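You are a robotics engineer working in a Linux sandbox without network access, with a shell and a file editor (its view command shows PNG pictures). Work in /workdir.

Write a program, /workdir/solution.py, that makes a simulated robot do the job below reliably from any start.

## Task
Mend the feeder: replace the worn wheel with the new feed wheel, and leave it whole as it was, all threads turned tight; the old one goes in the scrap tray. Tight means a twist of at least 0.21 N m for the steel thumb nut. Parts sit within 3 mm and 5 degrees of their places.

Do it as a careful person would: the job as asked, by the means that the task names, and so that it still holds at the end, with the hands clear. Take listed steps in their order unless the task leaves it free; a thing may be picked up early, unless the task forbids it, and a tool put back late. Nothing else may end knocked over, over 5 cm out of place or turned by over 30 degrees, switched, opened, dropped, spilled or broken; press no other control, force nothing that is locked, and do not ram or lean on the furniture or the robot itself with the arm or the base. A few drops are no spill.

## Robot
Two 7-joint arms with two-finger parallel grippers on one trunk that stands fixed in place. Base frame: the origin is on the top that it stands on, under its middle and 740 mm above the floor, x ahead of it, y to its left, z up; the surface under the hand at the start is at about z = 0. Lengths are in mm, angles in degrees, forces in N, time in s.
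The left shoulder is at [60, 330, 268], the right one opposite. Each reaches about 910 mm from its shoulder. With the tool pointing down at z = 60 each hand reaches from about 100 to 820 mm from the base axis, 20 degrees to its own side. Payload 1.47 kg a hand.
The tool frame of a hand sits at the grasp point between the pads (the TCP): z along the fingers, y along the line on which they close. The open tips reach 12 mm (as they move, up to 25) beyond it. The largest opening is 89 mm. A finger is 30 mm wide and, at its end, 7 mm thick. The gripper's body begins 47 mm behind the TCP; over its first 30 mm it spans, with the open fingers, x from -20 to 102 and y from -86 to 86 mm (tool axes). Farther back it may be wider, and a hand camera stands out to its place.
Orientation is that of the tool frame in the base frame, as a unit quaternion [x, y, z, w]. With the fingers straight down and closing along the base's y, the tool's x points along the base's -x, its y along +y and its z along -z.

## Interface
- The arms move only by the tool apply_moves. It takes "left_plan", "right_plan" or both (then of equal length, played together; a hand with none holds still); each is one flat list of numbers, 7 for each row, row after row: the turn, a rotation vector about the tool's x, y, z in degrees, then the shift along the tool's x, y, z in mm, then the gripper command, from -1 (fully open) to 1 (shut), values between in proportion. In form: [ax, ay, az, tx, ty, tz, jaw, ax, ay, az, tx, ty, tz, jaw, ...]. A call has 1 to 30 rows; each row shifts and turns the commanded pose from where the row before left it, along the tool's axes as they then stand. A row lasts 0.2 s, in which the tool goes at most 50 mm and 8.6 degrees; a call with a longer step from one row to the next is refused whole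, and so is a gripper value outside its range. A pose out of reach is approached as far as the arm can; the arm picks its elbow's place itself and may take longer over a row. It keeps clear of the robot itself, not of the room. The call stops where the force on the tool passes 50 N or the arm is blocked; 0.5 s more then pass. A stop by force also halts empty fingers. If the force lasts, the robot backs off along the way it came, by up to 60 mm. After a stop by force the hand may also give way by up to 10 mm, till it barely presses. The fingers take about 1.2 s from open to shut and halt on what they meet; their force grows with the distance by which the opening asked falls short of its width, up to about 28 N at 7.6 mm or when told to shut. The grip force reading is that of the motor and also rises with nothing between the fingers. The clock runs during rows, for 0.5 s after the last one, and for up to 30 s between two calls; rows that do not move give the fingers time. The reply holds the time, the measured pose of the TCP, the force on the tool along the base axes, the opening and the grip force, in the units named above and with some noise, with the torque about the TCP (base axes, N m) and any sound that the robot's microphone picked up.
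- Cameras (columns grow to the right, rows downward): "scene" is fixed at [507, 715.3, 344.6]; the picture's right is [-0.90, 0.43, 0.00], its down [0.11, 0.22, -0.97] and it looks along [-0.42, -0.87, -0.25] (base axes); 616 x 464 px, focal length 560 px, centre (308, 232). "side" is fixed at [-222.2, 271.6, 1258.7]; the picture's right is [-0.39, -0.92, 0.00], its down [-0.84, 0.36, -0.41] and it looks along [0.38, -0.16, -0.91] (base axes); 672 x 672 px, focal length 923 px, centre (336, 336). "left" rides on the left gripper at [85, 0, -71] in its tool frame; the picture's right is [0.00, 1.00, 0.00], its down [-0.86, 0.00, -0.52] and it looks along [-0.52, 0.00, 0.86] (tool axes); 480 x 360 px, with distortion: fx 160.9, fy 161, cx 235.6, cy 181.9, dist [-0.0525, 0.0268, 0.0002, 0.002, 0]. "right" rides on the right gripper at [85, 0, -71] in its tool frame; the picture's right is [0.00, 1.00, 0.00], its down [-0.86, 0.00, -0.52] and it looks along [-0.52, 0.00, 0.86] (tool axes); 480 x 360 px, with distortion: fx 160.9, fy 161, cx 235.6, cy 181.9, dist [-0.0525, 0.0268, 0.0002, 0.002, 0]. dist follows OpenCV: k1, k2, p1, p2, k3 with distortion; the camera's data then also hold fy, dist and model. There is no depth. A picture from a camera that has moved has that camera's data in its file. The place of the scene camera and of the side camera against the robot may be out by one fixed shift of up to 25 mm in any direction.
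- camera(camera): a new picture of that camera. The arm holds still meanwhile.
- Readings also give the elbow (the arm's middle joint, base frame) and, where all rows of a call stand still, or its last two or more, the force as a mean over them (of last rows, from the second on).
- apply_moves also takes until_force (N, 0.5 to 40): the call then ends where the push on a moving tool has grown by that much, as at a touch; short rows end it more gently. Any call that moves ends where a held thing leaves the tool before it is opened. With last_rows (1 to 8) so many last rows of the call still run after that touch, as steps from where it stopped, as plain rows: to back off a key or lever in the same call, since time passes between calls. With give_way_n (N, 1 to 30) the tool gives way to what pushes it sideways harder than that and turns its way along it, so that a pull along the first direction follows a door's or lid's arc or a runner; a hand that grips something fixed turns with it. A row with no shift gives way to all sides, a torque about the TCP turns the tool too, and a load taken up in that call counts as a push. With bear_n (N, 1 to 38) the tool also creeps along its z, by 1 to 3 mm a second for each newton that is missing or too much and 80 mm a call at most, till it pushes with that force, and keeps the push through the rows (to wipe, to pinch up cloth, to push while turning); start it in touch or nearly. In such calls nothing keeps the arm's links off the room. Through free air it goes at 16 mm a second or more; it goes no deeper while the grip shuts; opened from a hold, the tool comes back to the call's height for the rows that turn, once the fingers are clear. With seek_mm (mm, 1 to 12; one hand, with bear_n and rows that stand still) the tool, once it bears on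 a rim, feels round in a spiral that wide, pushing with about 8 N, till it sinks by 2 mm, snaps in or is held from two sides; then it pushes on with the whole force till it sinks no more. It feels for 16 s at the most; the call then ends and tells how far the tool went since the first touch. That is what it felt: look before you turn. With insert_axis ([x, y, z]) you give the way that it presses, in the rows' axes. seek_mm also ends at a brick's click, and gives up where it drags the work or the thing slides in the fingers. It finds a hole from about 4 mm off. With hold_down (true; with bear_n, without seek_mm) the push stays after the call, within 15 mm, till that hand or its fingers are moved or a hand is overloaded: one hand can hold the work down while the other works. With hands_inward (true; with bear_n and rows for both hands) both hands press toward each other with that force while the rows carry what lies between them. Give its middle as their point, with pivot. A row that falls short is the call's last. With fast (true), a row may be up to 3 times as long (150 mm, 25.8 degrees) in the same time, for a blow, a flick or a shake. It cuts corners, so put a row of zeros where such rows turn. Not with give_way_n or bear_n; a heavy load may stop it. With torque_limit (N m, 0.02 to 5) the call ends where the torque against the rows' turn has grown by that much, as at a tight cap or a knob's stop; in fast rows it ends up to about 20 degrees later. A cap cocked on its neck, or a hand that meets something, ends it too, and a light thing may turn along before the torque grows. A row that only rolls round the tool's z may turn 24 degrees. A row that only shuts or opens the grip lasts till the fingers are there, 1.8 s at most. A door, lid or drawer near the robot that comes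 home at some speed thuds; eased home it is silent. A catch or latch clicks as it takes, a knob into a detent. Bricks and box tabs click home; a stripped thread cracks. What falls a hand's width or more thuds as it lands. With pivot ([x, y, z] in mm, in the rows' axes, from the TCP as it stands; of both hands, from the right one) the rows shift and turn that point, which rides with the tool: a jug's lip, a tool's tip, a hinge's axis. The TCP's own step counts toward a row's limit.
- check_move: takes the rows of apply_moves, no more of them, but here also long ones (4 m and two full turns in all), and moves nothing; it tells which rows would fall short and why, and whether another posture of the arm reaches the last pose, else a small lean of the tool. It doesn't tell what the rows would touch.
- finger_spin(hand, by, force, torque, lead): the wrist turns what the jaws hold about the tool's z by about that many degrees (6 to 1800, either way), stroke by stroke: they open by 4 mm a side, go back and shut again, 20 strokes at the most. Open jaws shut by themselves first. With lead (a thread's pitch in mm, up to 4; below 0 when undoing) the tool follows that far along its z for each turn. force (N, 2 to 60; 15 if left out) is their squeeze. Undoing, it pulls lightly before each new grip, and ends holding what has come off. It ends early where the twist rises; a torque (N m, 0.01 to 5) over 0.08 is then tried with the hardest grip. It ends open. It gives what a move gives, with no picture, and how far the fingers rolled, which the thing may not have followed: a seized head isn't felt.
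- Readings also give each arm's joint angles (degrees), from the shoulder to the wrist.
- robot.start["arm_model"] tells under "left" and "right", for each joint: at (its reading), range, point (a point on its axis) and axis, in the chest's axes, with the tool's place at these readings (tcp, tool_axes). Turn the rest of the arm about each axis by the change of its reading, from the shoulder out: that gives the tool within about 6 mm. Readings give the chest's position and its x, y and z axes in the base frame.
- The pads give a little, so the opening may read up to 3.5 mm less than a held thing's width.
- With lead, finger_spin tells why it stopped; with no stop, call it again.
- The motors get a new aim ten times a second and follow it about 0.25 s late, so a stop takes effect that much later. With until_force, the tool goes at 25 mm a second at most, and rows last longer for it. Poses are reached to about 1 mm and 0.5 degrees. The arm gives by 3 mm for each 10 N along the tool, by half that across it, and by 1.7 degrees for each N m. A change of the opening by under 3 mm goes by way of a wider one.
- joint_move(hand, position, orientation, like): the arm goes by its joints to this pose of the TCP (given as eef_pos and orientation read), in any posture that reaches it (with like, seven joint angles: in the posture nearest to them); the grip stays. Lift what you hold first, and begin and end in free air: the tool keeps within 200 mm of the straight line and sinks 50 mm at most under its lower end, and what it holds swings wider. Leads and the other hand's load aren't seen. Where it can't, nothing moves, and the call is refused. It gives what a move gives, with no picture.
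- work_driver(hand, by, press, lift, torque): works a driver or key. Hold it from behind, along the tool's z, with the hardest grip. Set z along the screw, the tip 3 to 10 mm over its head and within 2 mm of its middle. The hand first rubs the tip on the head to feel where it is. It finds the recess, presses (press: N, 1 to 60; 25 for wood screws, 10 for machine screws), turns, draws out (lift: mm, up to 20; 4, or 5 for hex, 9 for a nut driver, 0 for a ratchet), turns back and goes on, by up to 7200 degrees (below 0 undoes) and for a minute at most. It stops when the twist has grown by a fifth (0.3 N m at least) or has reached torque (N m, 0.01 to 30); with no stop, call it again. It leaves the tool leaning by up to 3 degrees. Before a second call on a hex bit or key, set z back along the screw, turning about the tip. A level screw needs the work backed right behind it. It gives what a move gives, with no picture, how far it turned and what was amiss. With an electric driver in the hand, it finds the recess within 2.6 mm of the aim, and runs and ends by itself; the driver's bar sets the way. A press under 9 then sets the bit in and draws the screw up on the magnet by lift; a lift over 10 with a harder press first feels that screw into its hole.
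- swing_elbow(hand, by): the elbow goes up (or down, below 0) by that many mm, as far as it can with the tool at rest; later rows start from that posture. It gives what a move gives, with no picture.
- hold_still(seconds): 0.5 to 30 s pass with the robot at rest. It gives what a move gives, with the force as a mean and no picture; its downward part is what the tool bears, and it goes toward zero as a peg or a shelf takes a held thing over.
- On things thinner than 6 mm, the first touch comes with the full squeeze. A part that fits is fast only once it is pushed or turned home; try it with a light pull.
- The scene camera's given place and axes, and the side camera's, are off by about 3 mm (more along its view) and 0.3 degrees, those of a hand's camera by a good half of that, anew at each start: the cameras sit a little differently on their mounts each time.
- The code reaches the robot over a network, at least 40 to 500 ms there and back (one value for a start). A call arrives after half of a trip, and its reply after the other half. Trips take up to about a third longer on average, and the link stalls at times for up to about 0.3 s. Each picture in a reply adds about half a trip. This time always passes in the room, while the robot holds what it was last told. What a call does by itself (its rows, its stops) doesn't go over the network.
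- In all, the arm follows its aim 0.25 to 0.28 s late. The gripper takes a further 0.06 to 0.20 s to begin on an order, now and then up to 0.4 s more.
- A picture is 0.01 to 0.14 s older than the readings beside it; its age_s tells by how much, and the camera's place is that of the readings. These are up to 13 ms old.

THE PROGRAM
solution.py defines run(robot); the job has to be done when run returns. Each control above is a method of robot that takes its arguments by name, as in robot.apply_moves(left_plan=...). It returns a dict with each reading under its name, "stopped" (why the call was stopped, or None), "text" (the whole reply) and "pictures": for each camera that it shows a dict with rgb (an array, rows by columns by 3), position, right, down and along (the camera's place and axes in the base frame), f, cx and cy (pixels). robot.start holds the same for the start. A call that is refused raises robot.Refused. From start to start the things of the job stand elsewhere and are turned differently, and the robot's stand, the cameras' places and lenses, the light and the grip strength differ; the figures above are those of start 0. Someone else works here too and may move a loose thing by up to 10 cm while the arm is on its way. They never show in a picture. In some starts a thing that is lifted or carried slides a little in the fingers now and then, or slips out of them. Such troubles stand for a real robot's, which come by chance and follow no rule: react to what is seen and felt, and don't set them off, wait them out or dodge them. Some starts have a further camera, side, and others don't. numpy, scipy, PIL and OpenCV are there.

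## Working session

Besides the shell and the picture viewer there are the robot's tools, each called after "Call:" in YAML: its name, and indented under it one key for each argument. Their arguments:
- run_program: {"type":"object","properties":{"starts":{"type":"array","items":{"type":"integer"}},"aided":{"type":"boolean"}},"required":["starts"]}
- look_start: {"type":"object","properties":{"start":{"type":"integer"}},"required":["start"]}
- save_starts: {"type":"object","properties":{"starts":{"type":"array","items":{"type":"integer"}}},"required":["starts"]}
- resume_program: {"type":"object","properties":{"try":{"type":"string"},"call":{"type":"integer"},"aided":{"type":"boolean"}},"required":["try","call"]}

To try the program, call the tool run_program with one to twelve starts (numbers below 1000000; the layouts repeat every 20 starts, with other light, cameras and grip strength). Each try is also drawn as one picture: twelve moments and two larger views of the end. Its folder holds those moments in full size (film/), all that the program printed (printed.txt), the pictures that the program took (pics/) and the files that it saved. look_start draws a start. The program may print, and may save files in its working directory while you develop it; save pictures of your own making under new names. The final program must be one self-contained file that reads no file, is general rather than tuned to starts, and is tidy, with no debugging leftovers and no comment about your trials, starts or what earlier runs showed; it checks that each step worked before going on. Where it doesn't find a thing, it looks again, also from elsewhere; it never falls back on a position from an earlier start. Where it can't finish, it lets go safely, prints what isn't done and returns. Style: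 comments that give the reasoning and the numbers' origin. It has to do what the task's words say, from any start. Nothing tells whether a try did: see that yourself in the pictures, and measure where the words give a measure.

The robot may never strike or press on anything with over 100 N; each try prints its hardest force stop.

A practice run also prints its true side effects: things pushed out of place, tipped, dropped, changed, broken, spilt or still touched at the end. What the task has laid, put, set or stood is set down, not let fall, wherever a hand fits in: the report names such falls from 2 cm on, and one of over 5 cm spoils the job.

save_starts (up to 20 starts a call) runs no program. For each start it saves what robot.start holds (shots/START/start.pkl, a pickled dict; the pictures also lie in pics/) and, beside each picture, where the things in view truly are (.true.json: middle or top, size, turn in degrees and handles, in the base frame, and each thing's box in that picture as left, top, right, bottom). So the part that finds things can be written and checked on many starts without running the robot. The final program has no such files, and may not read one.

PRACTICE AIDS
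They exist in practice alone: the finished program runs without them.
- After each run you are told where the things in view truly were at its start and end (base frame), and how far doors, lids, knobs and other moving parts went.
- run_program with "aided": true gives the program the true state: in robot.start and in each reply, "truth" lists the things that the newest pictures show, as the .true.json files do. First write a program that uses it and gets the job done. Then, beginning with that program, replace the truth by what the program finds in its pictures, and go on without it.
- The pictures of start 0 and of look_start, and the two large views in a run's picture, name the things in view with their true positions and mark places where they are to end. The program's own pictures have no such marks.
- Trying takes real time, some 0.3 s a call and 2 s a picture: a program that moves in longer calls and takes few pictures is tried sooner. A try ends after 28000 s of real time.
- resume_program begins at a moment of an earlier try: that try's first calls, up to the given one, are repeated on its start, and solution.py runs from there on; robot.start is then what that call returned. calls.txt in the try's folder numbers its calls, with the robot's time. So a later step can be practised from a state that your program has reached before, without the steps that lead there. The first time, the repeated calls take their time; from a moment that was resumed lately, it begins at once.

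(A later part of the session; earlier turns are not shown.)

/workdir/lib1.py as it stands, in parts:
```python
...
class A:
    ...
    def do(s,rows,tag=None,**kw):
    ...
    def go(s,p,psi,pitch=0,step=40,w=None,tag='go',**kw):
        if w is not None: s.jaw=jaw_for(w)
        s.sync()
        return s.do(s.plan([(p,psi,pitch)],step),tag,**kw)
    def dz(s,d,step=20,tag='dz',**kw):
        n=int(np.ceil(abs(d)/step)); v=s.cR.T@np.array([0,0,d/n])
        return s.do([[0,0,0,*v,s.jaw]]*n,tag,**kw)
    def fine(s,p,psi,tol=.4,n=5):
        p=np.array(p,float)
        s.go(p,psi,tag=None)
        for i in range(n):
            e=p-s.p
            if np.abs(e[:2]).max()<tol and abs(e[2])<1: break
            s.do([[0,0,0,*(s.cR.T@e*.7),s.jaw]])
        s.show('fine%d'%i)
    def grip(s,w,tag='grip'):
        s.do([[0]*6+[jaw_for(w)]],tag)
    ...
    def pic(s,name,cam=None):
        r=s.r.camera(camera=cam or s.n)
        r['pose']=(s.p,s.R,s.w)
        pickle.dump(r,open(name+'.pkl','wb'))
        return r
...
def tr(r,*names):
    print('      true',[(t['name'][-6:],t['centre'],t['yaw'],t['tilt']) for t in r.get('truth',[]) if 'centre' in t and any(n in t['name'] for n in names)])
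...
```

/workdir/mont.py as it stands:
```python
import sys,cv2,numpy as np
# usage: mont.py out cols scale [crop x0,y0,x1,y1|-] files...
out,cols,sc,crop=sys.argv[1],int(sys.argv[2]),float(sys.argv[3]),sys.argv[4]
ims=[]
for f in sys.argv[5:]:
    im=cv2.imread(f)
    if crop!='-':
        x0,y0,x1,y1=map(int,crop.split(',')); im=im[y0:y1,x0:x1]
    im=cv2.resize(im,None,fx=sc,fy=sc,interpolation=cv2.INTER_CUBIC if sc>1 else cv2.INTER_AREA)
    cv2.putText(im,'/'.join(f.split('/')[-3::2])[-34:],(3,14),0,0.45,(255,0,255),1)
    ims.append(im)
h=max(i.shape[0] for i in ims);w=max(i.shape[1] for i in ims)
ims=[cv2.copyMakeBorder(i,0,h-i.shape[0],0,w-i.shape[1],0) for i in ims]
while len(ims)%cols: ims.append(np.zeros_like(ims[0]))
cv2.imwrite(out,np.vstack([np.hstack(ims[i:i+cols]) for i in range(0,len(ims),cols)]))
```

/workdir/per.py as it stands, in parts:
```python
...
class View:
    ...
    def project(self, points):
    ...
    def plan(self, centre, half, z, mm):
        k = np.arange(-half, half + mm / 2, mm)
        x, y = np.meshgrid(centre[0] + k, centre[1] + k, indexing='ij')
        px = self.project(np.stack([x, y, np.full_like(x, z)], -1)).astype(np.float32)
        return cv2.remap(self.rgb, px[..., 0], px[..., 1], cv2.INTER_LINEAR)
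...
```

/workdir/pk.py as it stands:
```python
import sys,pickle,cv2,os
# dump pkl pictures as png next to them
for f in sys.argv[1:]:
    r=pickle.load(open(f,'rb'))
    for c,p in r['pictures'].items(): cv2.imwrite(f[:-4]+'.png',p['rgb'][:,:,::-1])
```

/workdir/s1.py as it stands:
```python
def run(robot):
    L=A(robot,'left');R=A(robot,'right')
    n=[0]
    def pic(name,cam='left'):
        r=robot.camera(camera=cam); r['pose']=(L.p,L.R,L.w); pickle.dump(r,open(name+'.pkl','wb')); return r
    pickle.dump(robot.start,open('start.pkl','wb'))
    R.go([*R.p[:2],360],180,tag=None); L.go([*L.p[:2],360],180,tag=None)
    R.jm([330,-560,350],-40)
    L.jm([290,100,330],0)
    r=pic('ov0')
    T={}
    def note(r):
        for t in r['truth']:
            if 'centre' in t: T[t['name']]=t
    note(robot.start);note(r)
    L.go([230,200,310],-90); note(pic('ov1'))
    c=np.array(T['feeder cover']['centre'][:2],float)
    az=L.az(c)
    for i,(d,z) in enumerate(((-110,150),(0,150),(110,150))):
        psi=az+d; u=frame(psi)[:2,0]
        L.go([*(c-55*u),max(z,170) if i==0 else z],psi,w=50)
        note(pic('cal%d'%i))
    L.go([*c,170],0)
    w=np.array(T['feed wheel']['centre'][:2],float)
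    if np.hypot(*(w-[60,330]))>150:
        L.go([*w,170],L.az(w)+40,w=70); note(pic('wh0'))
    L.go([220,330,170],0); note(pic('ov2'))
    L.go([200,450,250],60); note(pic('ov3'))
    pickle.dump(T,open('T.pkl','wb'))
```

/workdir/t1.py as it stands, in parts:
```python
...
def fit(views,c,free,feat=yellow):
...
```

View /workdir/v/a.png

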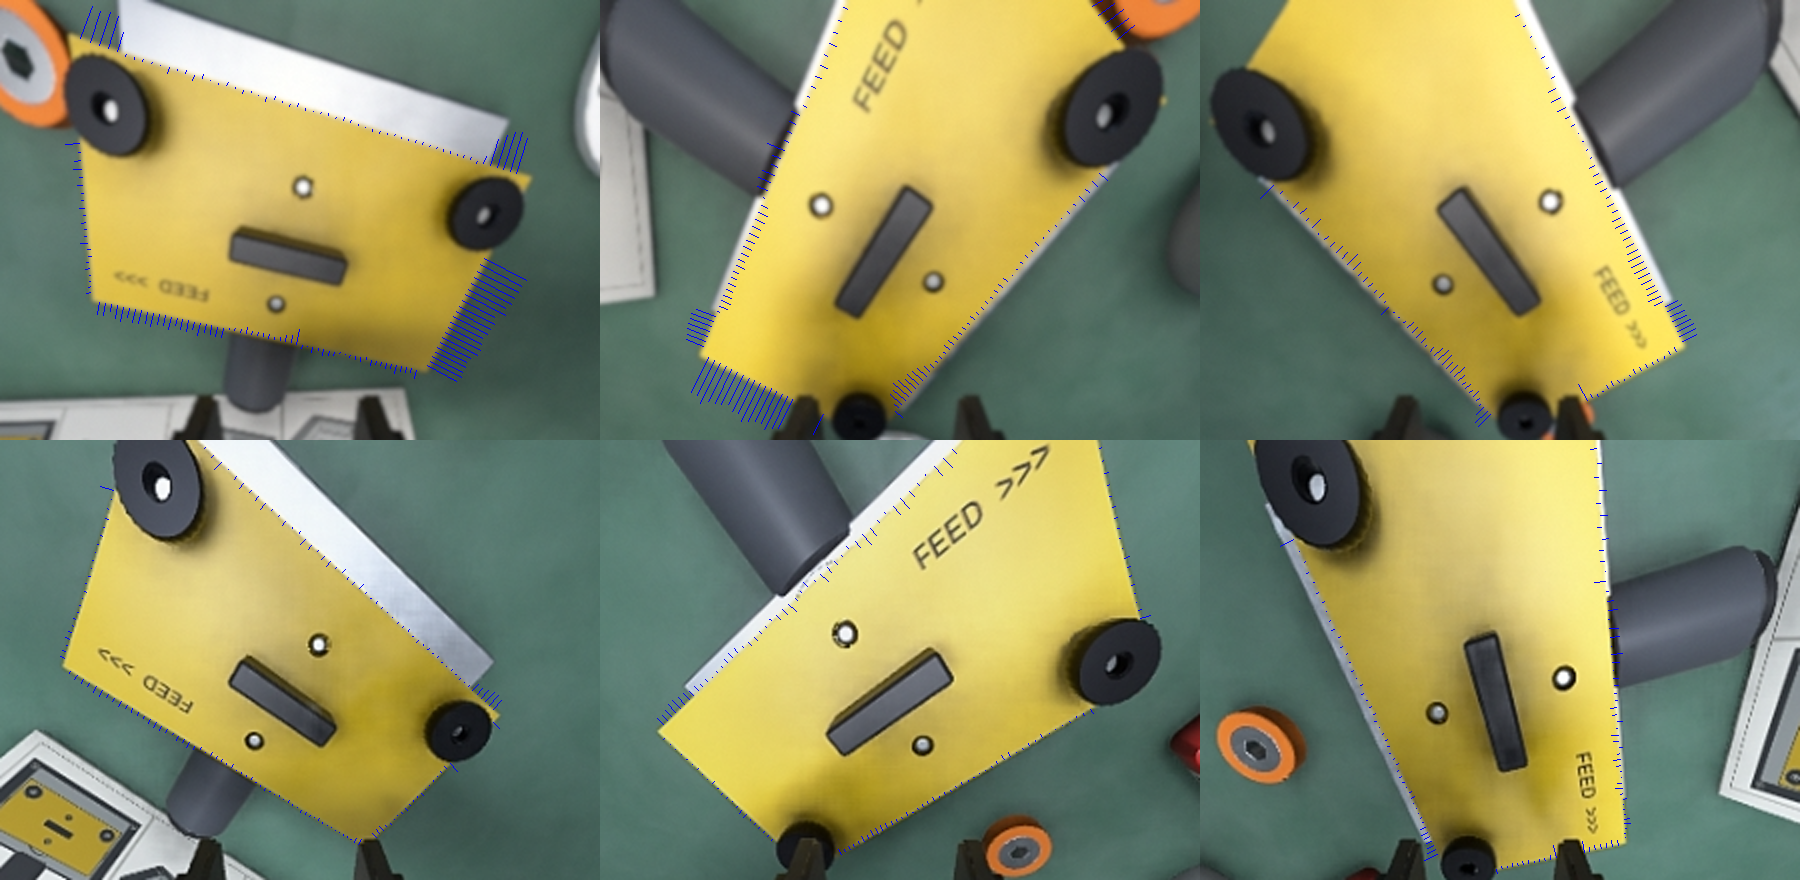

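```bash
cd /workdir; cat > t2.py <<'EOF'
from t1 import *
def mk(g,wr):
    def f(rgb):
        l=255*(rgb/255)**g
        return wr*l[...,0]+(1-wr)*l[...,1]-l[...,2]
    return f
for g,wr,free in ((1,.5,{}),(1.6,.5,{}),(2.2,.5,{}),(2.2,1,{}),(2.2,.5,{15:2}),):
  print(g,wr,free)
  for d in sorted(glob.glob('runs/012_*')):
    T=pickle.load(open(d+'/T.pkl','rb'));c=np.array(T['feeder cover']['centre'][:2])
    views=[View(pickle.load(open(f'{d}/{n}.pkl','rb'))['pictures']['left']) for n in ('cal0','cal1','cal2','ov0','ov1')]
    x,n,e,R=fit(views,c,free,mk(g,wr))
    print(d[-7:],x[:2]-c,x[3:4],'mount',x[4:10],'dil',x[10:11],x[15:16],n,round(e,3))
EOF
python3 t2.py; python3 - <<'EOF'
import pickle,glob
for d in sorted(glob.glob('/workdir/runs/012_*'))[:2]:
    r=pickle.load(open(d+'/cal0.pkl','rb')); print({k:v for k,v in r['pictures']['left'].items() if k!='rgb'})
EOF
```

```text
1 0.5 {}
start22 [0.03 0.54] [0.01] mount [ 1.69  1.79  0.78 -0.04  0.14 -0.14] dil [-0.07] [0.] 699 0.192
start23 [0.15 0.42] [-0.12] mount [-3.07  0.65 -0.9  -0.02 -0.21 -0.26] dil [-0.16] [0.] 708 0.091
start26 [-0.37  0.23] [0.28] mount [-1.06 -1.2   0.25  0.26 -0.31  0.14] dil [-0.14] [0.] 712 0.117
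start29 [0.65 0.18] [-0.12] mount [-0.87 -0.83  3.01  0.1   0.09 -0.2 ] dil [-0.04] [0.] 727 0.098
start33 [ 0.11 -0.61] [0.04] mount [ 1.45 -0.11  0.69 -0.12 -0.12  0.27] dil [-0.03] [0.] 717 0.159
start37 [-0.03 -0.68] [0.27] mount [ 1.04  0.08 -0.72 -0.16 -0.1   0.31] dil [-0.14] [-0.] 737 0.09
1.6 0.5 {}
start22 [-0.04  0.55] [0.07] mount [ 1.53  1.97  1.05 -0.09  0.08 -0.11] dil [-0.12] [0.] 688 0.102
start23 [0.11 0.32] [0.04] mount [-3.05  0.75 -0.66 -0.06 -0.25 -0.11] dil [-0.25] [0.] 701 0.104
start26 [-0.45  0.35] [0.03] mount [-0.92 -0.95  0.34  0.22 -0.19 -0.06] dil [-0.14] [0.] 691 0.134
start29 [0.56 0.24] [-0.16] mount [-0.71 -0.63  3.01  0.08  0.15 -0.22] dil [-0.03] [0.] 728 0.094
start33 [ 0.04 -0.43] [-0.01] mount [ 1.46 -0.02  1.01 -0.17 -0.11  0.23] dil [-0.07] [0.] 716 0.124
start37 [-0.11 -0.57] [0.23] mount [ 1.09  0.21 -0.54 -0.18 -0.08  0.28] dil [-0.19] [-0.] 732 0.122
2.2 0.5 {}
start22 [-0.1   0.66] [0.2] mount [ 1.76  1.99  1.36 -0.1   0.1   0.06] dil [-0.21] [0.] 658 0.15
start23 [0.08 0.18] [0.16] mount [-2.96  0.82 -0.36 -0.1  -0.27  0.03] dil [-0.33] [0.] 671 0.155
start26 [-0.5   0.38] [-0.1] mount [-1.13 -0.61  0.33  0.16 -0.21 -0.24] dil [-0.11] [0.] 681 0.185
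start29 [0.49 0.27] [-0.2] mount [-0.65 -0.49  2.99  0.07  0.19 -0.25] dil [-0.] [0.] 725 0.125
start33 [-0.01 -0.43] [-0.04] mount [ 1.37 -0.01  1.1  -0.16 -0.13  0.2 ] dil [-0.06] [0.] 711 0.197
start37 [-0.17 -0.48] [0.15] mount [ 1.26  0.23 -0.48 -0.15 -0.01  0.22] dil [-0.17] [-0.] 730 0.185
2.2 1 {}
start22 [-0.1   0.62] [0.21] mount [ 1.76  2.01  1.33 -0.1   0.1   0.06] dil [-0.22] [0.] 682 0.154
start23 [0.08 0.18] [0.17] mount [-2.93  0.84 -0.38 -0.1  -0.26  0.04] dil [-0.34] [0.] 699 0.153
start26 [-0.49  0.38] [-0.11] mount [-1.13 -0.61  0.32  0.16 -0.2  -0.24] dil [-0.13] [0.] 692 0.188
start29 [0.5  0.25] [-0.23] mount [-0.65 -0.5   2.95  0.09  0.19 -0.27] dil [-0.01] [0.] 729 0.125
start33 [ 0.   -0.43] [-0.04] mount [ 1.45  0.03  0.99 -0.16 -0.11  0.22] dil [-0.03] [0.] 717 0.198
start37 [-0.16 -0.49] [0.14] mount [ 1.27  0.26 -0.53 -0.15 -0.01  0.22] dil [-0.18] [-0.] 737 0.185
2.2 0.5 {15: 2}
start22 [-0.09  0.72] [0.22] mount [ 1.84  1.96  1.29 -0.13  0.13  0.09] dil [-0.35] [0.32] 659 0.136
start23 [0.08 0.2 ] [0.16] mount [-2.97  0.83 -0.42 -0.1  -0.27  0.03] dil [-0.33] [0.05] 671 0.155
start26 [-0.5   0.37] [-0.17] mount [-1.08 -0.57  0.13  0.12 -0.17 -0.28] dil [-0.2] [0.32] 681 0.175
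start29 [0.49 0.27] [-0.21] mount [-0.64 -0.49  2.97  0.07  0.19 -0.25] dil [-0.] [0.02] 725 0.125
start33 [ 0.04 -0.45] [0.06] mount [ 1.45  0.12  0.37 -0.24 -0.12  0.29] dil [-0.23] [0.85] 710 0.14
start37 [-0.15 -0.48] [0.17] mount [ 1.12  0.2  -0.27 -0.08 -0.06  0.23] dil [0.] [-0.48] 731 0.168
{'position': array([164.3, 122.7, 238.7]), 'right': array([-2.374e-01,  9.714e-01,  9.000e-04]), 'down': array([0.8307, 0.2026, 0.5186]), 'along': array([ 0.5037,  0.1239, -0.855 ]), 'f': 160.9, 'cx': 235.6, 'cy': 181.9, 'fy': 161.0, 'dist': array([-0.0525,  0.0268,  0.0002,  0.002 ,  0.    ]), 'model': 'radial', 'age_s': 0.03}
{'position': array([114.6, 130.8, 241.4]), 'right': array([-0.048 ,  0.9988,  0.0087]), 'down': array([0.8568, 0.0367, 0.5142]), 'along': array([ 0.5134,  0.0321, -0.8576]), 'f': 160.9, 'cx': 235.6, 'cy': 181.9, 'fy': 161.0, 'dist': array([-0.0525,  0.0268,  0.0002,  0.002 ,  0.    ]), 'model': 'radial', 'age_s': 0.023}
```

```bash
cd /workdir; cat > e10.py <<'EOF'
LOG=open('log.txt','w')
def print(*a): LOG.write(' '.join(map(str,a))+'\n'); LOG.flush()
def pick(L,xy,z,psi,w,name):
    L.go([L.p[0],L.p[1],170],L.psi,tag=None)
    L.go([*xy,170],psi,w=w,tag=None); L.pic(name+'_h170')
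    L.go([*xy,z+50],psi,tag=None); L.pic(name+'_h50')
    L.fine([*xy,z],psi)
    L.grip(0); L.pic(name+'_g')
    L.go([*xy,170],psi,tag=None)
def seek(L,n=8,mm=3):
    t=L.last['time_s']
    L.do([[0]*6+[1]]*3,'seek',bear_n=n,seek_mm=mm)
    print('     ',round(L.last['time_s']-t,1),L.last['text'].split('chest axes')[1][55:400].replace('\n',' | '))
def run(robot):
    L=A(robot,'left');R=A(robot,'right')
    c=np.array([220.,180.])
    pick(L,(236,-18),25,-71,70,'w')
    L.go([*c,170],0); tr(L.pic('wa'),'feed wheel')
    tests=(((1.2,0),0),((0,1.2),0),((-1.5,1),0),((0,0),3),((0,0),7),((0,0),0))
    for i,(off,dp) in enumerate(tests):
        print('--- wheel',off,dp)
        L.go([*(c+off),125],dp,tag=None)
        L.fine([*(c+off),118],dp); L.pic('wb%d'%i)
        L.dz(-24,4,'down',until_force=6)
        L.fine([*(c+off),93],dp)
        L.dz(-6,1,'down',until_force=3)
        if L.last['stopped']: 
            tr(L.pic('wc%d'%i),'feed wheel'); seek(L)
        tr(L.pic('wd%d'%i),'feed wheel')
        if i==len(tests)-1: break
        L.dz(120-L.p[2],10,None)
    L.dz(-20,2,'down',until_force=4)
    L.grip(64); L.dz(80)
    tr(L.pic('we'),'feed wheel')
    pick(L,(381,419),29,0,40,'c')
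    L.go([*c,170],0); tr(L.pic('ca'),'collar')
    for i,off in enumerate(((1.5,0),(0,2),(-2,-1.5),(0,0))):
        print('--- collar',off)
        L.go([*(c+off),130],0,tag=None)
        L.fine([*(c+off),119],0); L.pic('cb%d'%i)
        L.dz(-10,1,'down',until_force=3)
        if L.last['stopped']: 
            tr(L.pic('cc%d'%i),'collar'); seek(L,6,4)
        tr(L.pic('cd%d'%i),'collar')
        if i==3: break
        L.dz(125-L.p[2],10,None)
    L.dz(-20,2,'down',until_force=4)
    L.grip(36); L.dz(60)
    pick(L,(231.5,559),33,-90,30,'v')
    t=c+[26.5,0]
    L.go([*t,170],-90); tr(L.pic('va'),'cover')
    for i,off in enumerate(((2,0),(0,2),(-1.5,-2),(0,0))):
        print('--- cover',off)
        L.go([*(t+off),142],-90,tag=None)
        L.fine([*(t+off),134],-90); L.pic('vb%d'%i)
        L.dz(-20,2,'down',until_force=5)
        if L.p[2]>118:
            tr(L.pic('vc%d'%i),'cover'); seek(L,8,4)
        tr(L.pic('vd%d'%i),'cover')
        if i==3: break
        L.dz(138-L.p[2],5,None)
    L.grip(30); L.dz(50)
    tr(L.pic('ve'),'cover')
    pick(L,(320,490),29,0,42,'n')
    n=np.array([212.,252.])
    L.go([*n,170],60); tr(L.pic('na'),'nut')
    L.go([*(n+[2.5,0]),140],60,tag=None)
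    L.fine([*(n+[2.5,0]),133],60); L.pic('nb')
    L.dz(-10,1,'down',until_force=2.5); tr(L.pic('nc'),'nut')
    seek(L,6,4); tr(L.pic('nd'),'nut')
    L.dz(2,tag='pull'); tr(L.pic('ne'),'nut')
EOF
cat lib1.py e10.py > solution.py
```

```text
(no output)
```

Call:
resume_program:
  try: "007_start12"
  call: 184
  aided: true

```text
start 12: the program ran to its end; ended at 559 s after 253 calls; force stops 0; side effects: feeder nut1 is still touched; picture: runs/013_start12/film.png
truly, at the start (base frame, mm): feeder cover middle [243.0, 180.0, 98.0], turned -90.0 degrees; feed wheel middle [236.0, -18.0, 9.0], turned 19.0 degrees; pinch roller middle [273.0, 180.0, 57.0], turned -90.0 degrees; steel thumb nut middle [212.0, 252.0, 97.0], turned -90.0 degrees; steel thumb nut middle [212.0, 108.0, 97.0], turned -90.0 degrees; worn wheel middle [220.0, 180.0, 57.0], turned -90.0 degrees; scrap tray top [253.0, -194.0, 4.0], turned -68.0 degrees; leaflet middle [562.0, 158.0, 133.0], turned -89.0 degrees; scrap tray middle [253.0, -194.0, 14.0], turned -68.0 degrees
truly, at the end (base frame, mm): feeder cover middle [244.0, 179.0, 97.0], turned -90.0 degrees; feed wheel middle [220.0, 180.0, 57.0], turned 90.0 degrees; pinch roller middle [273.0, 180.0, 57.0], turned -90.0 degrees; steel thumb nut middle [212.0, 252.0, 106.0], turned -8.0 degrees; steel thumb nut middle [320.0, 420.0, 8.0], turned -7.0 degrees; worn wheel middle [255.0, -195.0, 13.0], turned 0.0 degrees; scrap tray top [253.0, -194.0, 4.0], turned -68.0 degrees; leaflet middle [562.0, 158.0, 133.0], turned -89.0 degrees; scrap tray middle [253.0, -194.0, 14.0], turned -68.0 degrees
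```

```bash
cd /workdir; sed 's/ J\[[^]]*\]//; s/ e\[[^]]*\]//; s/ T\[[^]]*\]//' runs/013_start12/log.txt | grep -v '^\[.*\] \(go\|fine\|grip\)' | cut -c1-330 | sed 's/STOP=stopped in row/ST/; s/the force on the tool.*//' 
```

```text
      true [(' wheel', [220.0, 180.0, 154.0], 89.0, 0)]
--- wheel (1.2, 0) 0
[301.6] down p[220.8 180.3  93.9] psi 0.3 tl[0.34 0.12] F[ 0.   1.1 -1.1] w52.1 g27.8
[308.3] down p[221.5 180.3  88.6] psi -0.2 tl[-0.12 -0.46] F[-0.4 -0.4 -0.7] w52.1 g27.2 ST 6 (left hand): 
      true [(' wheel', [221.0, 180.0, 73.0], 89.0, 1)]
[312.1] seek p[220.2 180.5  73.3] psi 0.3 tl[ 0.12 -0.34] F[ 0.4 -0.4  0.8] w52.1 g27.4 ST 3 (left hand): it sank and bears again, or is held from two sides; the commanded pose is now th the left tool went since the first touch=[-1.2, 0.4, -15.3]
      3.8 topped in row 3 (left hand): it sank and bears again, or is held from two sides; the commanded pose is now the measured one
      true [(' wheel', [220.0, 180.0, 57.0], 90.0, 0)]
--- wheel (0, 1.2) 0
[318.1] down p[219.7 180.7  93.4] psi 0.3 tl[ 0.12 -0.34] F[-0.5  0.3 -1.4] w52.1 g27.3
[324.6] down p[220.4 180.3  87.9] psi -0.2 tl[0.11 0.11] F[ 1.2 -1.9  0. ] w52.1 g28.1
      true [(' wheel', [220.0, 181.0, 72.0], 89.0, 0)]
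--- wheel (-1.5, 1) 0
[331.3] down p[218.  180.8  94.3] psi 0.3 tl[ 0.12 -0.34] F[ 0.8 -0.4 -0.6] w52.1 g27.6
[335.5] down p[218.4 181.3  93.2] psi -0.2 tl[0.12 0.23] F[ 1.5 -0.7 -3. ] w52.1 g26.7 ST 2 (left hand): 
      true [(' wheel', [218.0, 181.0, 77.0], 89.0, 0)]
[339.8] seek p[220.1 180.6  73. ] psi 0.5 tl[-0.11 -0.34] F[ 0.  -0.7  0.8] w52.1 g27.4 ST 3 (left hand): it sank and bears again, or is held from two sides; the commanded pose is now th the left tool went since the first touch=[0.9, 0.4, -15.6]
      4.3 topped in row 3 (left hand): it sank and bears again, or is held from two sides; the commanded pose is now the measured one
      true [(' wheel', [220.0, 180.0, 57.0], 90.0, 0)]
--- wheel (0, 0) 3
[345.0] down p[220.1 179.8  93.7] psi 3.0 tl[-0.1  -0.46] F[ 0.2  0.2 -0.6] w52.1 g27.7
[348.3] down p[220.  180.   86.7] psi 3.0 tl[0.22 0.35] F[ 0.8  0.6 -1.1] w52.1 g27.5
      true [(' wheel', [220.0, 180.0, 71.0], 93.0, 0)]
--- wheel (0, 0) 7
[354.9] down p[219.7 180.5  93.1] psi 7.0 tl[ 0.01 -0.23] F[ 0.2  0.4 -1.9] w52.1 g27.5
[361.8] down p[220.3 179.9  88. ] psi 7.0 tl[-0.02  0.34] F[ 0.2  0.4 -1.6] w52.1 g27.3 ST 6 (left hand): 
      true [(' wheel', [220.0, 180.0, 72.0], 97.0, 0)]
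[365.7] seek p[220.5 180.2  73.2] psi 6.9 tl[ 0.46 -0.09] F[0.2 0.3 0.4] w52.1 g27.5 ST 3 (left hand): it sank and bears again, or is held from two sides; the commanded pose is now th the left tool went since the first touch=[-0.5, 0.6, -15.1]
      3.9 topped in row 3 (left hand): it sank and bears again, or is held from two sides; the commanded pose is now the measured one
      true [(' wheel', [220.0, 180.0, 57.0], 97.0, 0)]
--- wheel (0, 0) 0
[374.9] down p[220.  179.7  94.7] psi -0.3 tl[0.   0.34] F[-0.4 -0.8 -1.7] w52.1 g27.5
[377.7] down p[220.2 179.6  87.8] psi 0.2 tl[ 0.   -0.23] F[-0.1  1.  -0.4] w52.1 g27.5 ST 6 (left hand): 
      true [(' wheel', [220.0, 180.0, 72.0], 90.0, 0)]
[383.1] seek p[220.7 180.3  72.9] psi 0.1 tl[-0.23 -0.23] F[-0.3 -0.7  1.6] w52.1 g27.4 ST 3 (left hand): it sank and bears again, or is held from two sides; the commanded pose is now th the left tool went since the first touch=[0.6, 0.6, 0.0]
      5.4 topped in row 3 (left hand): it sank and bears again, or is held from two sides; the commanded pose is now the measured one
      true [(' wheel', [220.0, 180.0, 57.0], 90.0, 0)]
[384.3] down p[220.7 180.4  72.9] psi 0.1 tl[-0.23 -0.23] F[-0.4  0.4  0.3] w52.1 g27.7 ST 3 (left hand): 
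[386.9] dz p[220.6 180.8 153.1] psi 0.1 tl[-0.11 -0.46] F[-0.2 -0.6 -0.5] w64.5 g0.0
      true [(' wheel', [220.0, 180.0, 57.0], 90.0, 0)]
      true [('collar', [220.0, 180.0, 150.0], 5.0, 0), ('collar', [273.0, 180.0, 75.0], -90.0, 0)]
--- collar (1.5, 0)
[407.2] down p[222.5 178.4 117.5] psi 0.2 tl[ 0.   -0.11] F[ 0.1 -0.2  0.5] w22.0 g28.1 ST 5 (left hand): 
      true [('collar', [223.0, 178.0, 97.0], 6.0, 0), ('collar', [273.0, 180.0, 75.0], -90.0, 0)]
[412.9] seek p[219.1 180.1  95.5] psi 0.2 tl[-0.11 -0.  ] F[1.3 0.  0.9] w22.0 g28.0 ST 3 (left hand): it sank and bears again, or is held from two sides; the commanded pose is now th the left tool went since the first touch=[-3.3, 1.2, -22.0]
      5.7 topped in row 3 (left hand): it sank and bears again, or is held from two sides; the commanded pose is now the measured one
      true [('collar', [219.0, 180.0, 75.0], 6.0, 0), ('collar', [273.0, 180.0, 75.0], -90.0, 0)]
--- collar (0, 2)
[421.2] down p[220.6 182.6 117.4] psi -0.3 tl[-0.   -0.11] F[0.  0.  0.4] w22.0 g27.8 ST 4 (left hand): 
      true [('collar', [221.0, 182.0, 97.0], 6.0, 0), ('collar', [273.0, 180.0, 75.0], -90.0, 0)]
[426.7] seek p[220.  180.5  95.5] psi -0.3 tl[-0.11  0.  ] F[-0.5 -0.4  0.4] w22.0 g27.9 ST 3 (left hand): it sank and bears again, or is held from two sides; the commanded pose is now th the left tool went since the first touch=[-1.3, -1.4, -22.0]
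      5.5 topped in row 3 (left hand): it sank and bears again, or is held from two sides; the commanded pose is now the measured one
      true [('collar', [220.0, 181.0, 75.0], 6.0, 0), ('collar', [273.0, 180.0, 75.0], -90.0, 0)]
--- collar (-2, -1.5)
[435.2] down p[217.3 178.8 117.5] psi 0.0 tl[0.11 0.  ] F[-0.6  0.   0.9] w22.0 g28.0 ST 5 (left hand): 
      true [('collar', [218.0, 179.0, 97.0], 6.0, 0), ('collar', [273.0, 180.0, 75.0], -90.0, 0)]
[440.0] seek p[219.3 179.7  95.4] psi 0.0 tl[0.46 0.11] F[1.  0.  1.1] w22.0 g27.9 ST 3 (left hand): it sank and bears again, or is held from two sides; the commanded pose is now th the left tool went since the first touch=[1.2, 1.6, -22.0]
      4.8 topped in row 3 (left hand): it sank and bears again, or is held from two sides; the commanded pose is now the measured one
      true [('collar', [220.0, 180.0, 75.0], 6.0, 0), ('collar', [273.0, 180.0, 75.0], -90.0, 0)]
--- collar (0, 0)
[446.4] down p[220.1 180.4 109.4] psi 0.0 tl[0.   0.11] F[ 0.5 -0.2  0.2] w22.0 g28.0
      true [('collar', [220.0, 180.0, 89.0], 6.0, 0), ('collar', [273.0, 180.0, 75.0], -90.0, 0)]
[448.9] down p[219.9 180.4  95.4] psi 0.0 tl[0.   0.11] F[-0.9 -0.5  0.4] w22.0 g27.9 ST 9 (left hand): 
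[451.3] dz p[220.2 180.3 154.9] psi 0.0 tl[0. 0.] F[0.2 0.5 0. ] w35.7 g0.2
      true [(' cover', [247.0, 182.0, 153.0], -90.0, 0)]
--- cover (2, 0)
[475.2] down p[249.2 179.5 131.1] psi -90.0 tl[-0.08  0.08] F[-0.2 -0.1 -2.6] w12.0 g28.2 ST 4 (left hand): 
      true [(' cover', [246.0, 180.0, 112.0], -90.0, 1)]
[481.2] seek p[246.2 180.2 116.5] psi -89.9 tl[-0.81 -0.16] F[ 0.  -0.5 -2.7] w12.0 g28.2 ST 3 (left hand): it sank and bears again, or is held from two sides; the commanded pose is now th the left tool went since the first touch=[-3.5, 1.3, -13.8]
      6.0 topped in row 3 (left hand): it sank and bears again, or is held from two sides; the commanded pose is now the measured one
      true [(' cover', [243.0, 180.0, 97.0], -90.0, 1)]
--- cover (0, 2)
[487.1] down p[246.5 181.1 119.7] psi -89.9 tl[ 0. -0.] F[ 0.  -1.2 -2.2] w12.0 g27.8 ST 9 (left hand): 
      true [(' cover', [244.0, 181.0, 100.0], -90.0, 0)]
[504.6] seek p[246.6 180.1 115.3] psi -92.1 tl[-1.04  0.59] F[-5.8 -3.2  7. ] w12.8 g27.7 the left tool went since the first touch=[-0.4, -0.8, -1.5]
      17.5 1.0]]
      true [(' cover', [243.0, 181.0, 97.0], -91.0, 1)]
--- cover (-1.5, -2)
[512.9] down p[244.8 176.9 129.5] psi -90.2 tl[0.08 0.24] F[ 1.4 -0.5 -0.5] w12.2 g28.1 ST 5 (left hand): 
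      true [(' cover', [242.0, 177.0, 112.0], -90.0, 1)]
[518.3] seek p[246.  180.1 115. ] psi -90.0 tl[-0.57 -0.57] F[ 0.   0.7 -1.8] w12.2 g28.1 ST 3 (left hand): it sank and bears again, or is held from two sides; the commanded pose is now th the left tool went since the first touch=[0.4, 3.5, -14.3]
      5.4 topped in row 3 (left hand): it sank and bears again, or is held from two sides; the commanded pose is now the measured one
      true [(' cover', [243.0, 180.0, 97.0], -90.0, 1)]
--- cover (0, 0)
[525.1] down p[246.8 179.7 115.7] psi -90.0 tl[ 0.24 -0.41] F[0.4 1.7 1.2] w12.2 g27.7
      true [(' cover', [244.0, 179.0, 98.0], -90.0, 0)]
[527.6] dz p[246.2 180.2 164.1] psi -90.0 tl[0.16 0.  ] F[-0.3  0.3  0.4] w29.5 g0.0
      true [(' cover', [244.0, 179.0, 97.0], -90.0, 1)]
      true [('mb nut', [210.0, 252.0, 147.0], -8.0, 0), ('mb nut', [320.0, 420.0, 8.0], -7.0, 0)]
[551.0] down p[214.5 252.  126.9] psi 60.1 tl[0.2  0.11] F[-0.3 -0.1  0.1] w25.9 g27.7 ST 9 (left hand): 
      true [('mb nut', [215.0, 252.0, 106.0], -7.0, 0), ('mb nut', [320.0, 420.0, 8.0], -7.0, 0)]
[557.8] seek p[212.  252.2 124.5] psi 60.0 tl[ 0.27 -0.24] F[0.4 0.2 0.1] w25.9 g27.6 ST 3 (left hand): it sank and bears again, or is held from two sides; the commanded pose is now th the left tool went since the first touch=[-3.0, 0.1, -2.2]
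      6.8 topped in row 3 (left hand): it sank and bears again, or is held from two sides; the commanded pose is now the measured one
      true [('mb nut', [212.0, 252.0, 105.0], -8.0, 0), ('mb nut', [320.0, 420.0, 8.0], -7.0, 0)]
[558.8] pull p[211.7 252.1 126.5] psi 60.0 tl[ 0.17 -0.3 ] F[-0.2  0.4  0.9] w25.9 g27.4
      true [('mb nut', [212.0, 252.0, 106.0], -8.0, 0), ('mb nut', [320.0, 420.0, 8.0], -7.0, 0)]
```

```bash
cd /workdir; python3 pk.py runs/013_start12/*.pkl; python3 mont.py v/a.png 5 1.5 140,110,340,300 runs/013_start12/{w_h170,w_h50,w_g,wb0,wd0,c_h170,c_h50,c_g,cb0,cd0,n_h170,n_h50,n_g,na,nb}.png runs/007_start12/{a1,b1,b2}.png runs/013_start12/{we,nd}.png;  python3 mont.py v/b.png 4 .8 - runs/013_start12/{v_h170,v_h50,v_g,vb0}.png
```

```text
(no output)
```

View /workdir/v/a.png

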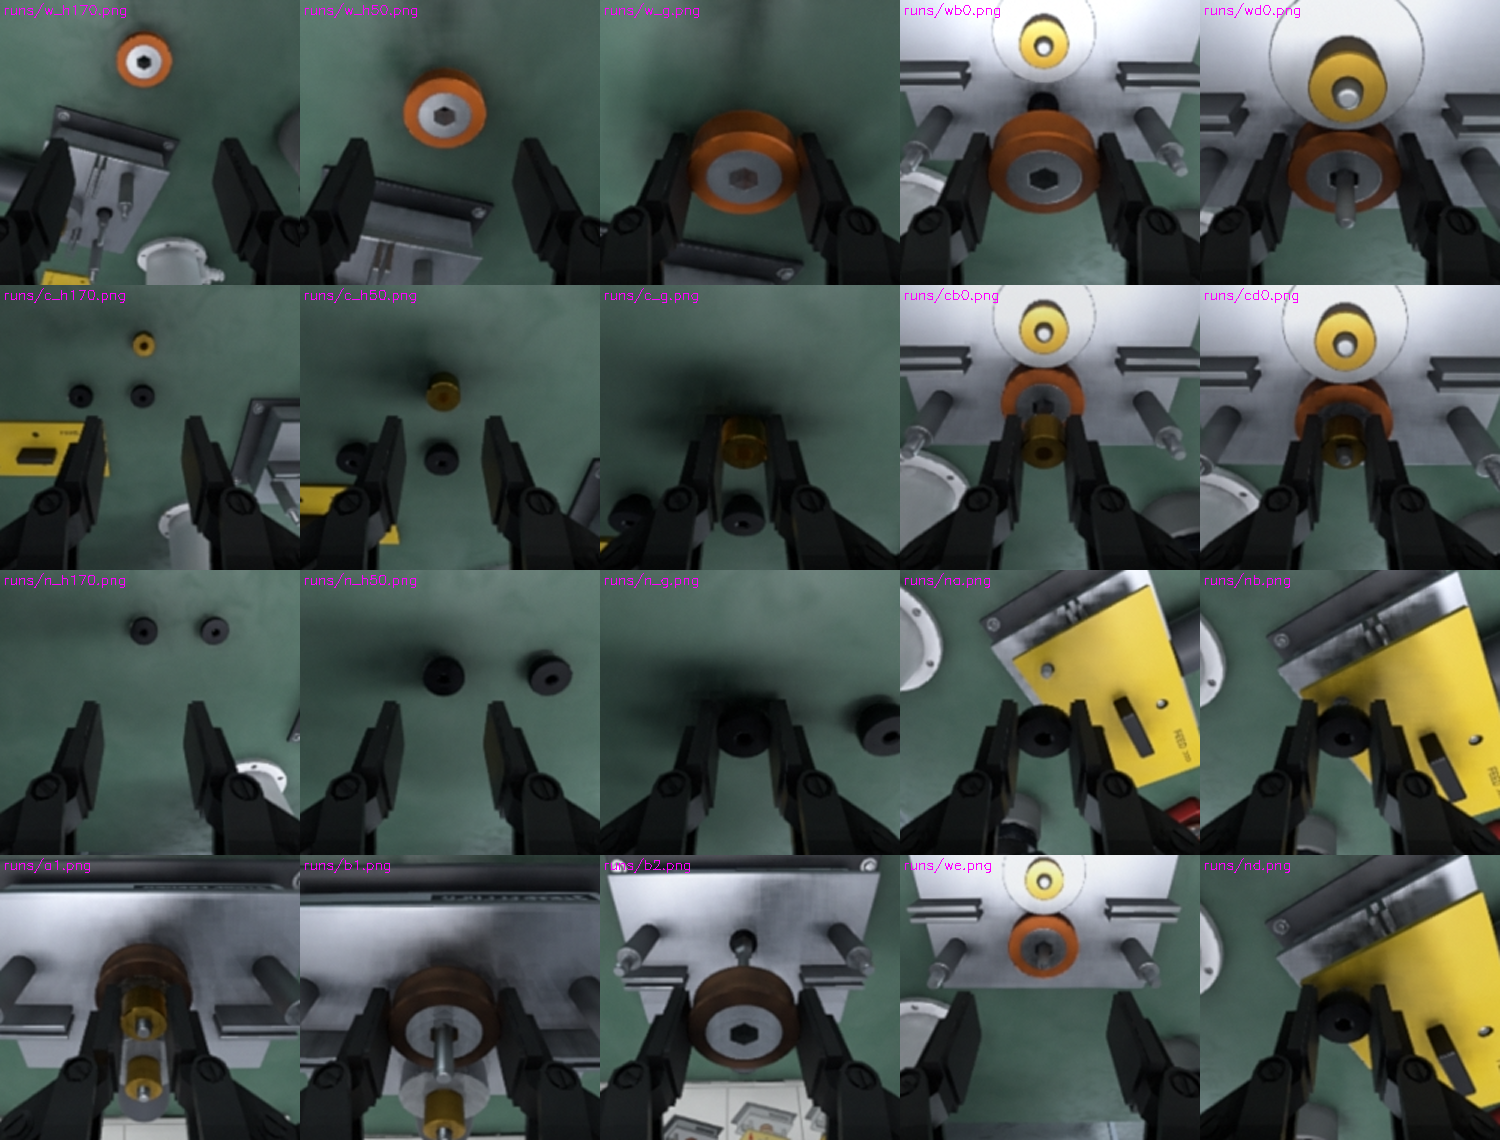

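View /workdir/v/b.png

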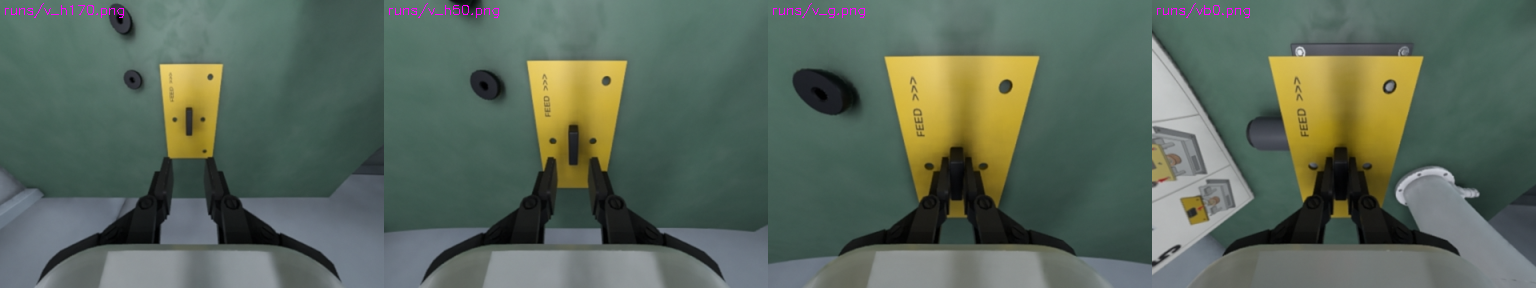

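```bash
cd /workdir; cat > t3.py <<'EOF'
import pickle
from per import *
ims=[]
for f,c,z in (('012_start37/ov0',(343,130),4),('012_start37/ov1',(343,130),4),('012_start37/ov0',(343,130),46),('012_start37/ov1',(343,130),46),('007_start12/s0',(243,180),46),('007_start12/s0',(243,180),62)):
    v=View(pickle.load(open(f'runs/{f}.pkl','rb'))['pictures']['left'])
    im=np.ascontiguousarray(v.plan(c,160,z,.7).astype(np.uint8)[...,::-1])
    for k in range(-150,151,50):
        i=int((k+160)/.7); cv2.line(im,(i,0),(i,999),(255,0,255),1); cv2.line(im,(0,i),(999,i),(255,0,255),1)
        cv2.putText(im,str(k),(i+2,10),0,.35,(0,0,255)); cv2.putText(im,str(k),(0,i-2),0,.35,(0,0,255))
    ims.append(im)
cv2.imwrite('v/a.png',np.vstack([np.hstack(ims[:3]),np.hstack(ims[3:])]))
EOF
python3 t3.py
```

```text
(no output)
```

View /workdir/v/a.png

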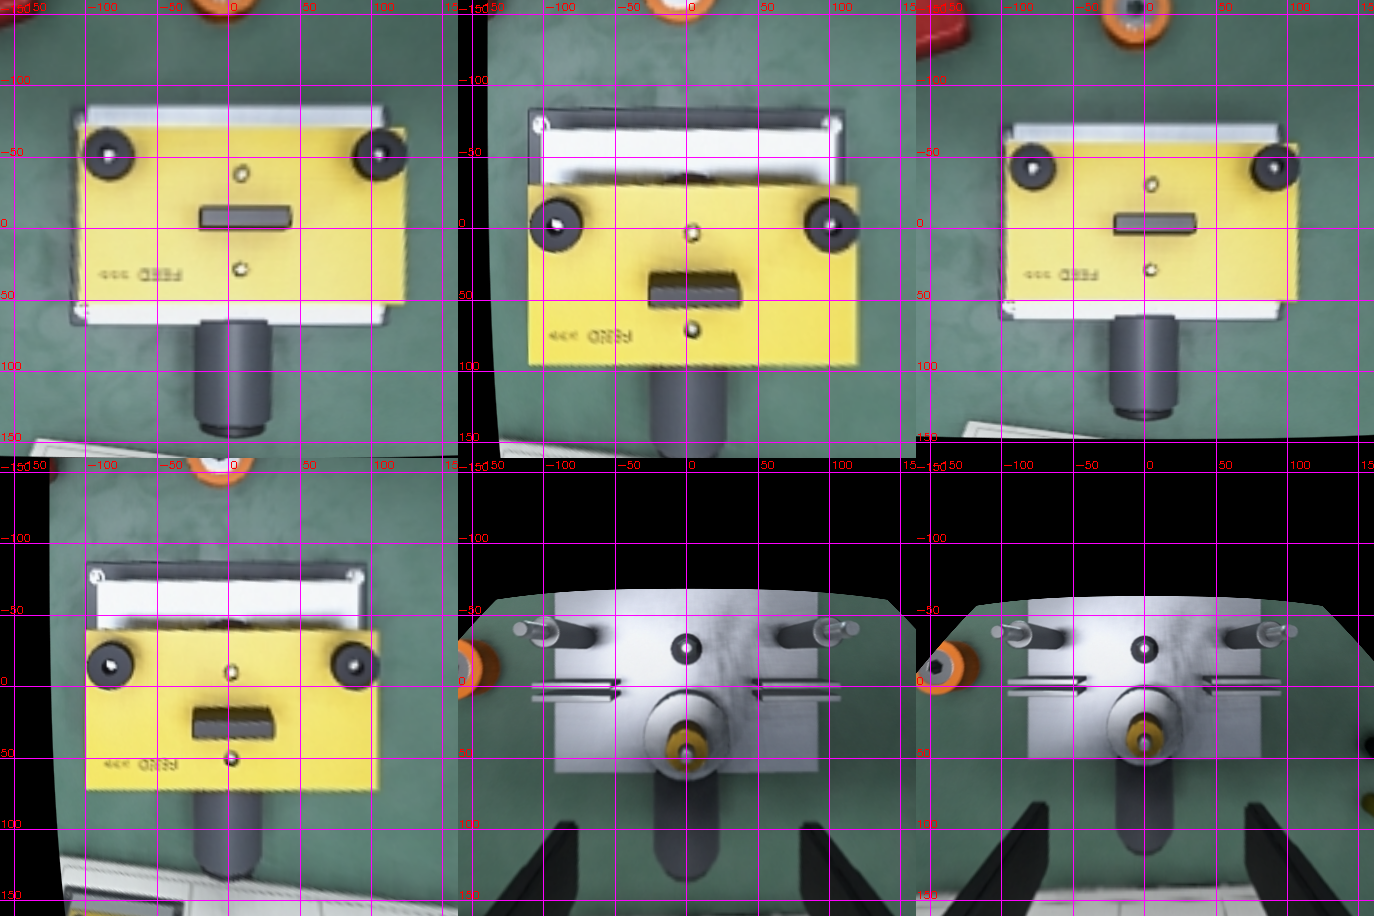

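```bash
cd /workdir; cat > t4.py <<'EOF'
import pickle,glob,json
from per import *
np.set_printoptions(precision=2,suppress=True,linewidth=200)
def bal(rgb):
    hsv=cv2.cvtColor(rgb/255,cv2.COLOR_RGB2HSV)
    m=(hsv[...,0]>100)&(hsv[...,0]<190)&(hsv[...,1]>.18)
    t=np.median(rgb[m],0)
    return rgb*(np.array([74,108,90])/t).astype(np.float32),t,m.mean()
S={};TT=[]
files=glob.glob('runs/012_*/[ocw]*.pkl')+glob.glob('runs/013_*/*_h*.pkl')+glob.glob('runs/00[67]*/[mcab]*.pkl')+glob.glob('shots/*/start.pkl')
for f in files:
    r=pickle.load(open(f,'rb'))
    for cam in('left',):
        if cam not in r['pictures']: continue
        v=View(r['pictures'][cam]); v.rgb,t,fr=bal(v.rgb); TT.append([*t,t[0]/t[1],t[2]/t[1],fr])
        tru=r.get('truth') or json.load(open(f.replace('start.pkl','pics/000_left.true.json')))['things']
        for th in tru:
            if 'centre' not in th: continue
            rad={'feed wheel':21,'worn wheel':21,'brass collar':8,'steel thumb nut':9,'scrap tray':38,'feeder cover':42}.get(th['name'])
            if not rad: continue
            c=np.array(th['centre'],float); c[2]+={'scrap tray':-8,'feeder cover':-10}.get(th['name'],th['size'][2]/2)
            if th['name'] in('worn wheel','brass collar') and c[2]>40: continue
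            a=np.linspace(0,6.28,24); px=v.project(c+rad*np.c_[np.cos(a),np.sin(a),0*a])
            if (px<0).any() or (px[:,0]>479).any() or (px[:,1]>195).any(): continue
            col=np.median(v.rgb[px[:,1].round().astype(int),px[:,0].round().astype(int)],0)
            S.setdefault(th['name'],[]).append(cv2.cvtColor(col[None,None]/255,cv2.COLOR_RGB2HSV)[0,0])
        hsv=cv2.cvtColor(v.rgb/255,cv2.COLOR_RGB2HSV)
        m=(hsv[...,0]>100)&(hsv[...,0]<190)&(hsv[...,1]>.1)
        S.setdefault('table',[]).extend(hsv[m][::500])
print(np.percentile(TT,[0,5,50,95,100],axis=0))
for k,v in S.items():
    v=np.array(v); v[:,0]=(v[:,0]+60)%360-60
    print(k,len(v),np.percentile(v,[0,5,15,50,85,95,100],axis=0).T)
EOF
python3 t4.py
```

```text
[[ 62.    85.    76.     0.67   0.81   0.16]
 [ 66.    89.4   80.     0.72   0.84   0.25]
 [ 80.   107.    94.     0.74   0.9    0.43]
 [100.   136.   118.     0.78   0.92   0.58]
 [104.   140.   127.     0.8    0.95   0.71]]
feeder cover 45 [[52.41 52.82 53.52 56.   64.02 67.97 70.79]
 [ 0.43  0.46  0.55  0.61  0.66  0.69  0.71]
 [ 0.69  0.71  0.75  0.8   0.89  0.93  0.95]]
feed wheel 28 [[24.9  26.4  27.3  28.51 31.45 36.19 52.81]
 [ 0.58  0.59  0.61  0.69  0.74  0.77  0.79]
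 [ 0.58  0.65  0.69  0.77  0.83  0.87  0.89]]
table 23285 [[100.02 132.32 145.38 149.1  170.53 182.78 189.98]
 [  0.1    0.11   0.13   0.27   0.33   0.34   1.  ]
 [  0.     0.13   0.32   0.44   0.55   0.66   1.13]]
steel thumb nut 79 [[ 66.51 101.81 162.41 189.22 200.65 205.9  217.87]
 [  0.03   0.07   0.08   0.12   0.17   0.22   0.34]
 [  0.05   0.1    0.13   0.19   0.3    0.36   0.39]]
scrap tray 12 [[1.6  1.75 1.9  2.09 2.73 3.35 3.96]
 [0.48 0.55 0.63 0.68 0.71 0.72 0.72]
 [0.5  0.52 0.53 0.58 0.64 0.66 0.69]]
brass collar 3 [[48.53 48.8  49.32 51.16 53.08 53.62 53.9 ]
 [ 0.52  0.53  0.55  0.6   0.71  0.74  0.76]
 [ 0.21  0.23  0.27  0.4   0.46  0.48  0.49]]
worn wheel 1 [[30.08 30.08 30.08 30.08 30.08 30.08 30.08]
 [ 0.33  0.33  0.33  0.33  0.33  0.33  0.33]
 [ 0.31  0.31  0.31  0.31  0.31  0.31  0.31]]
```

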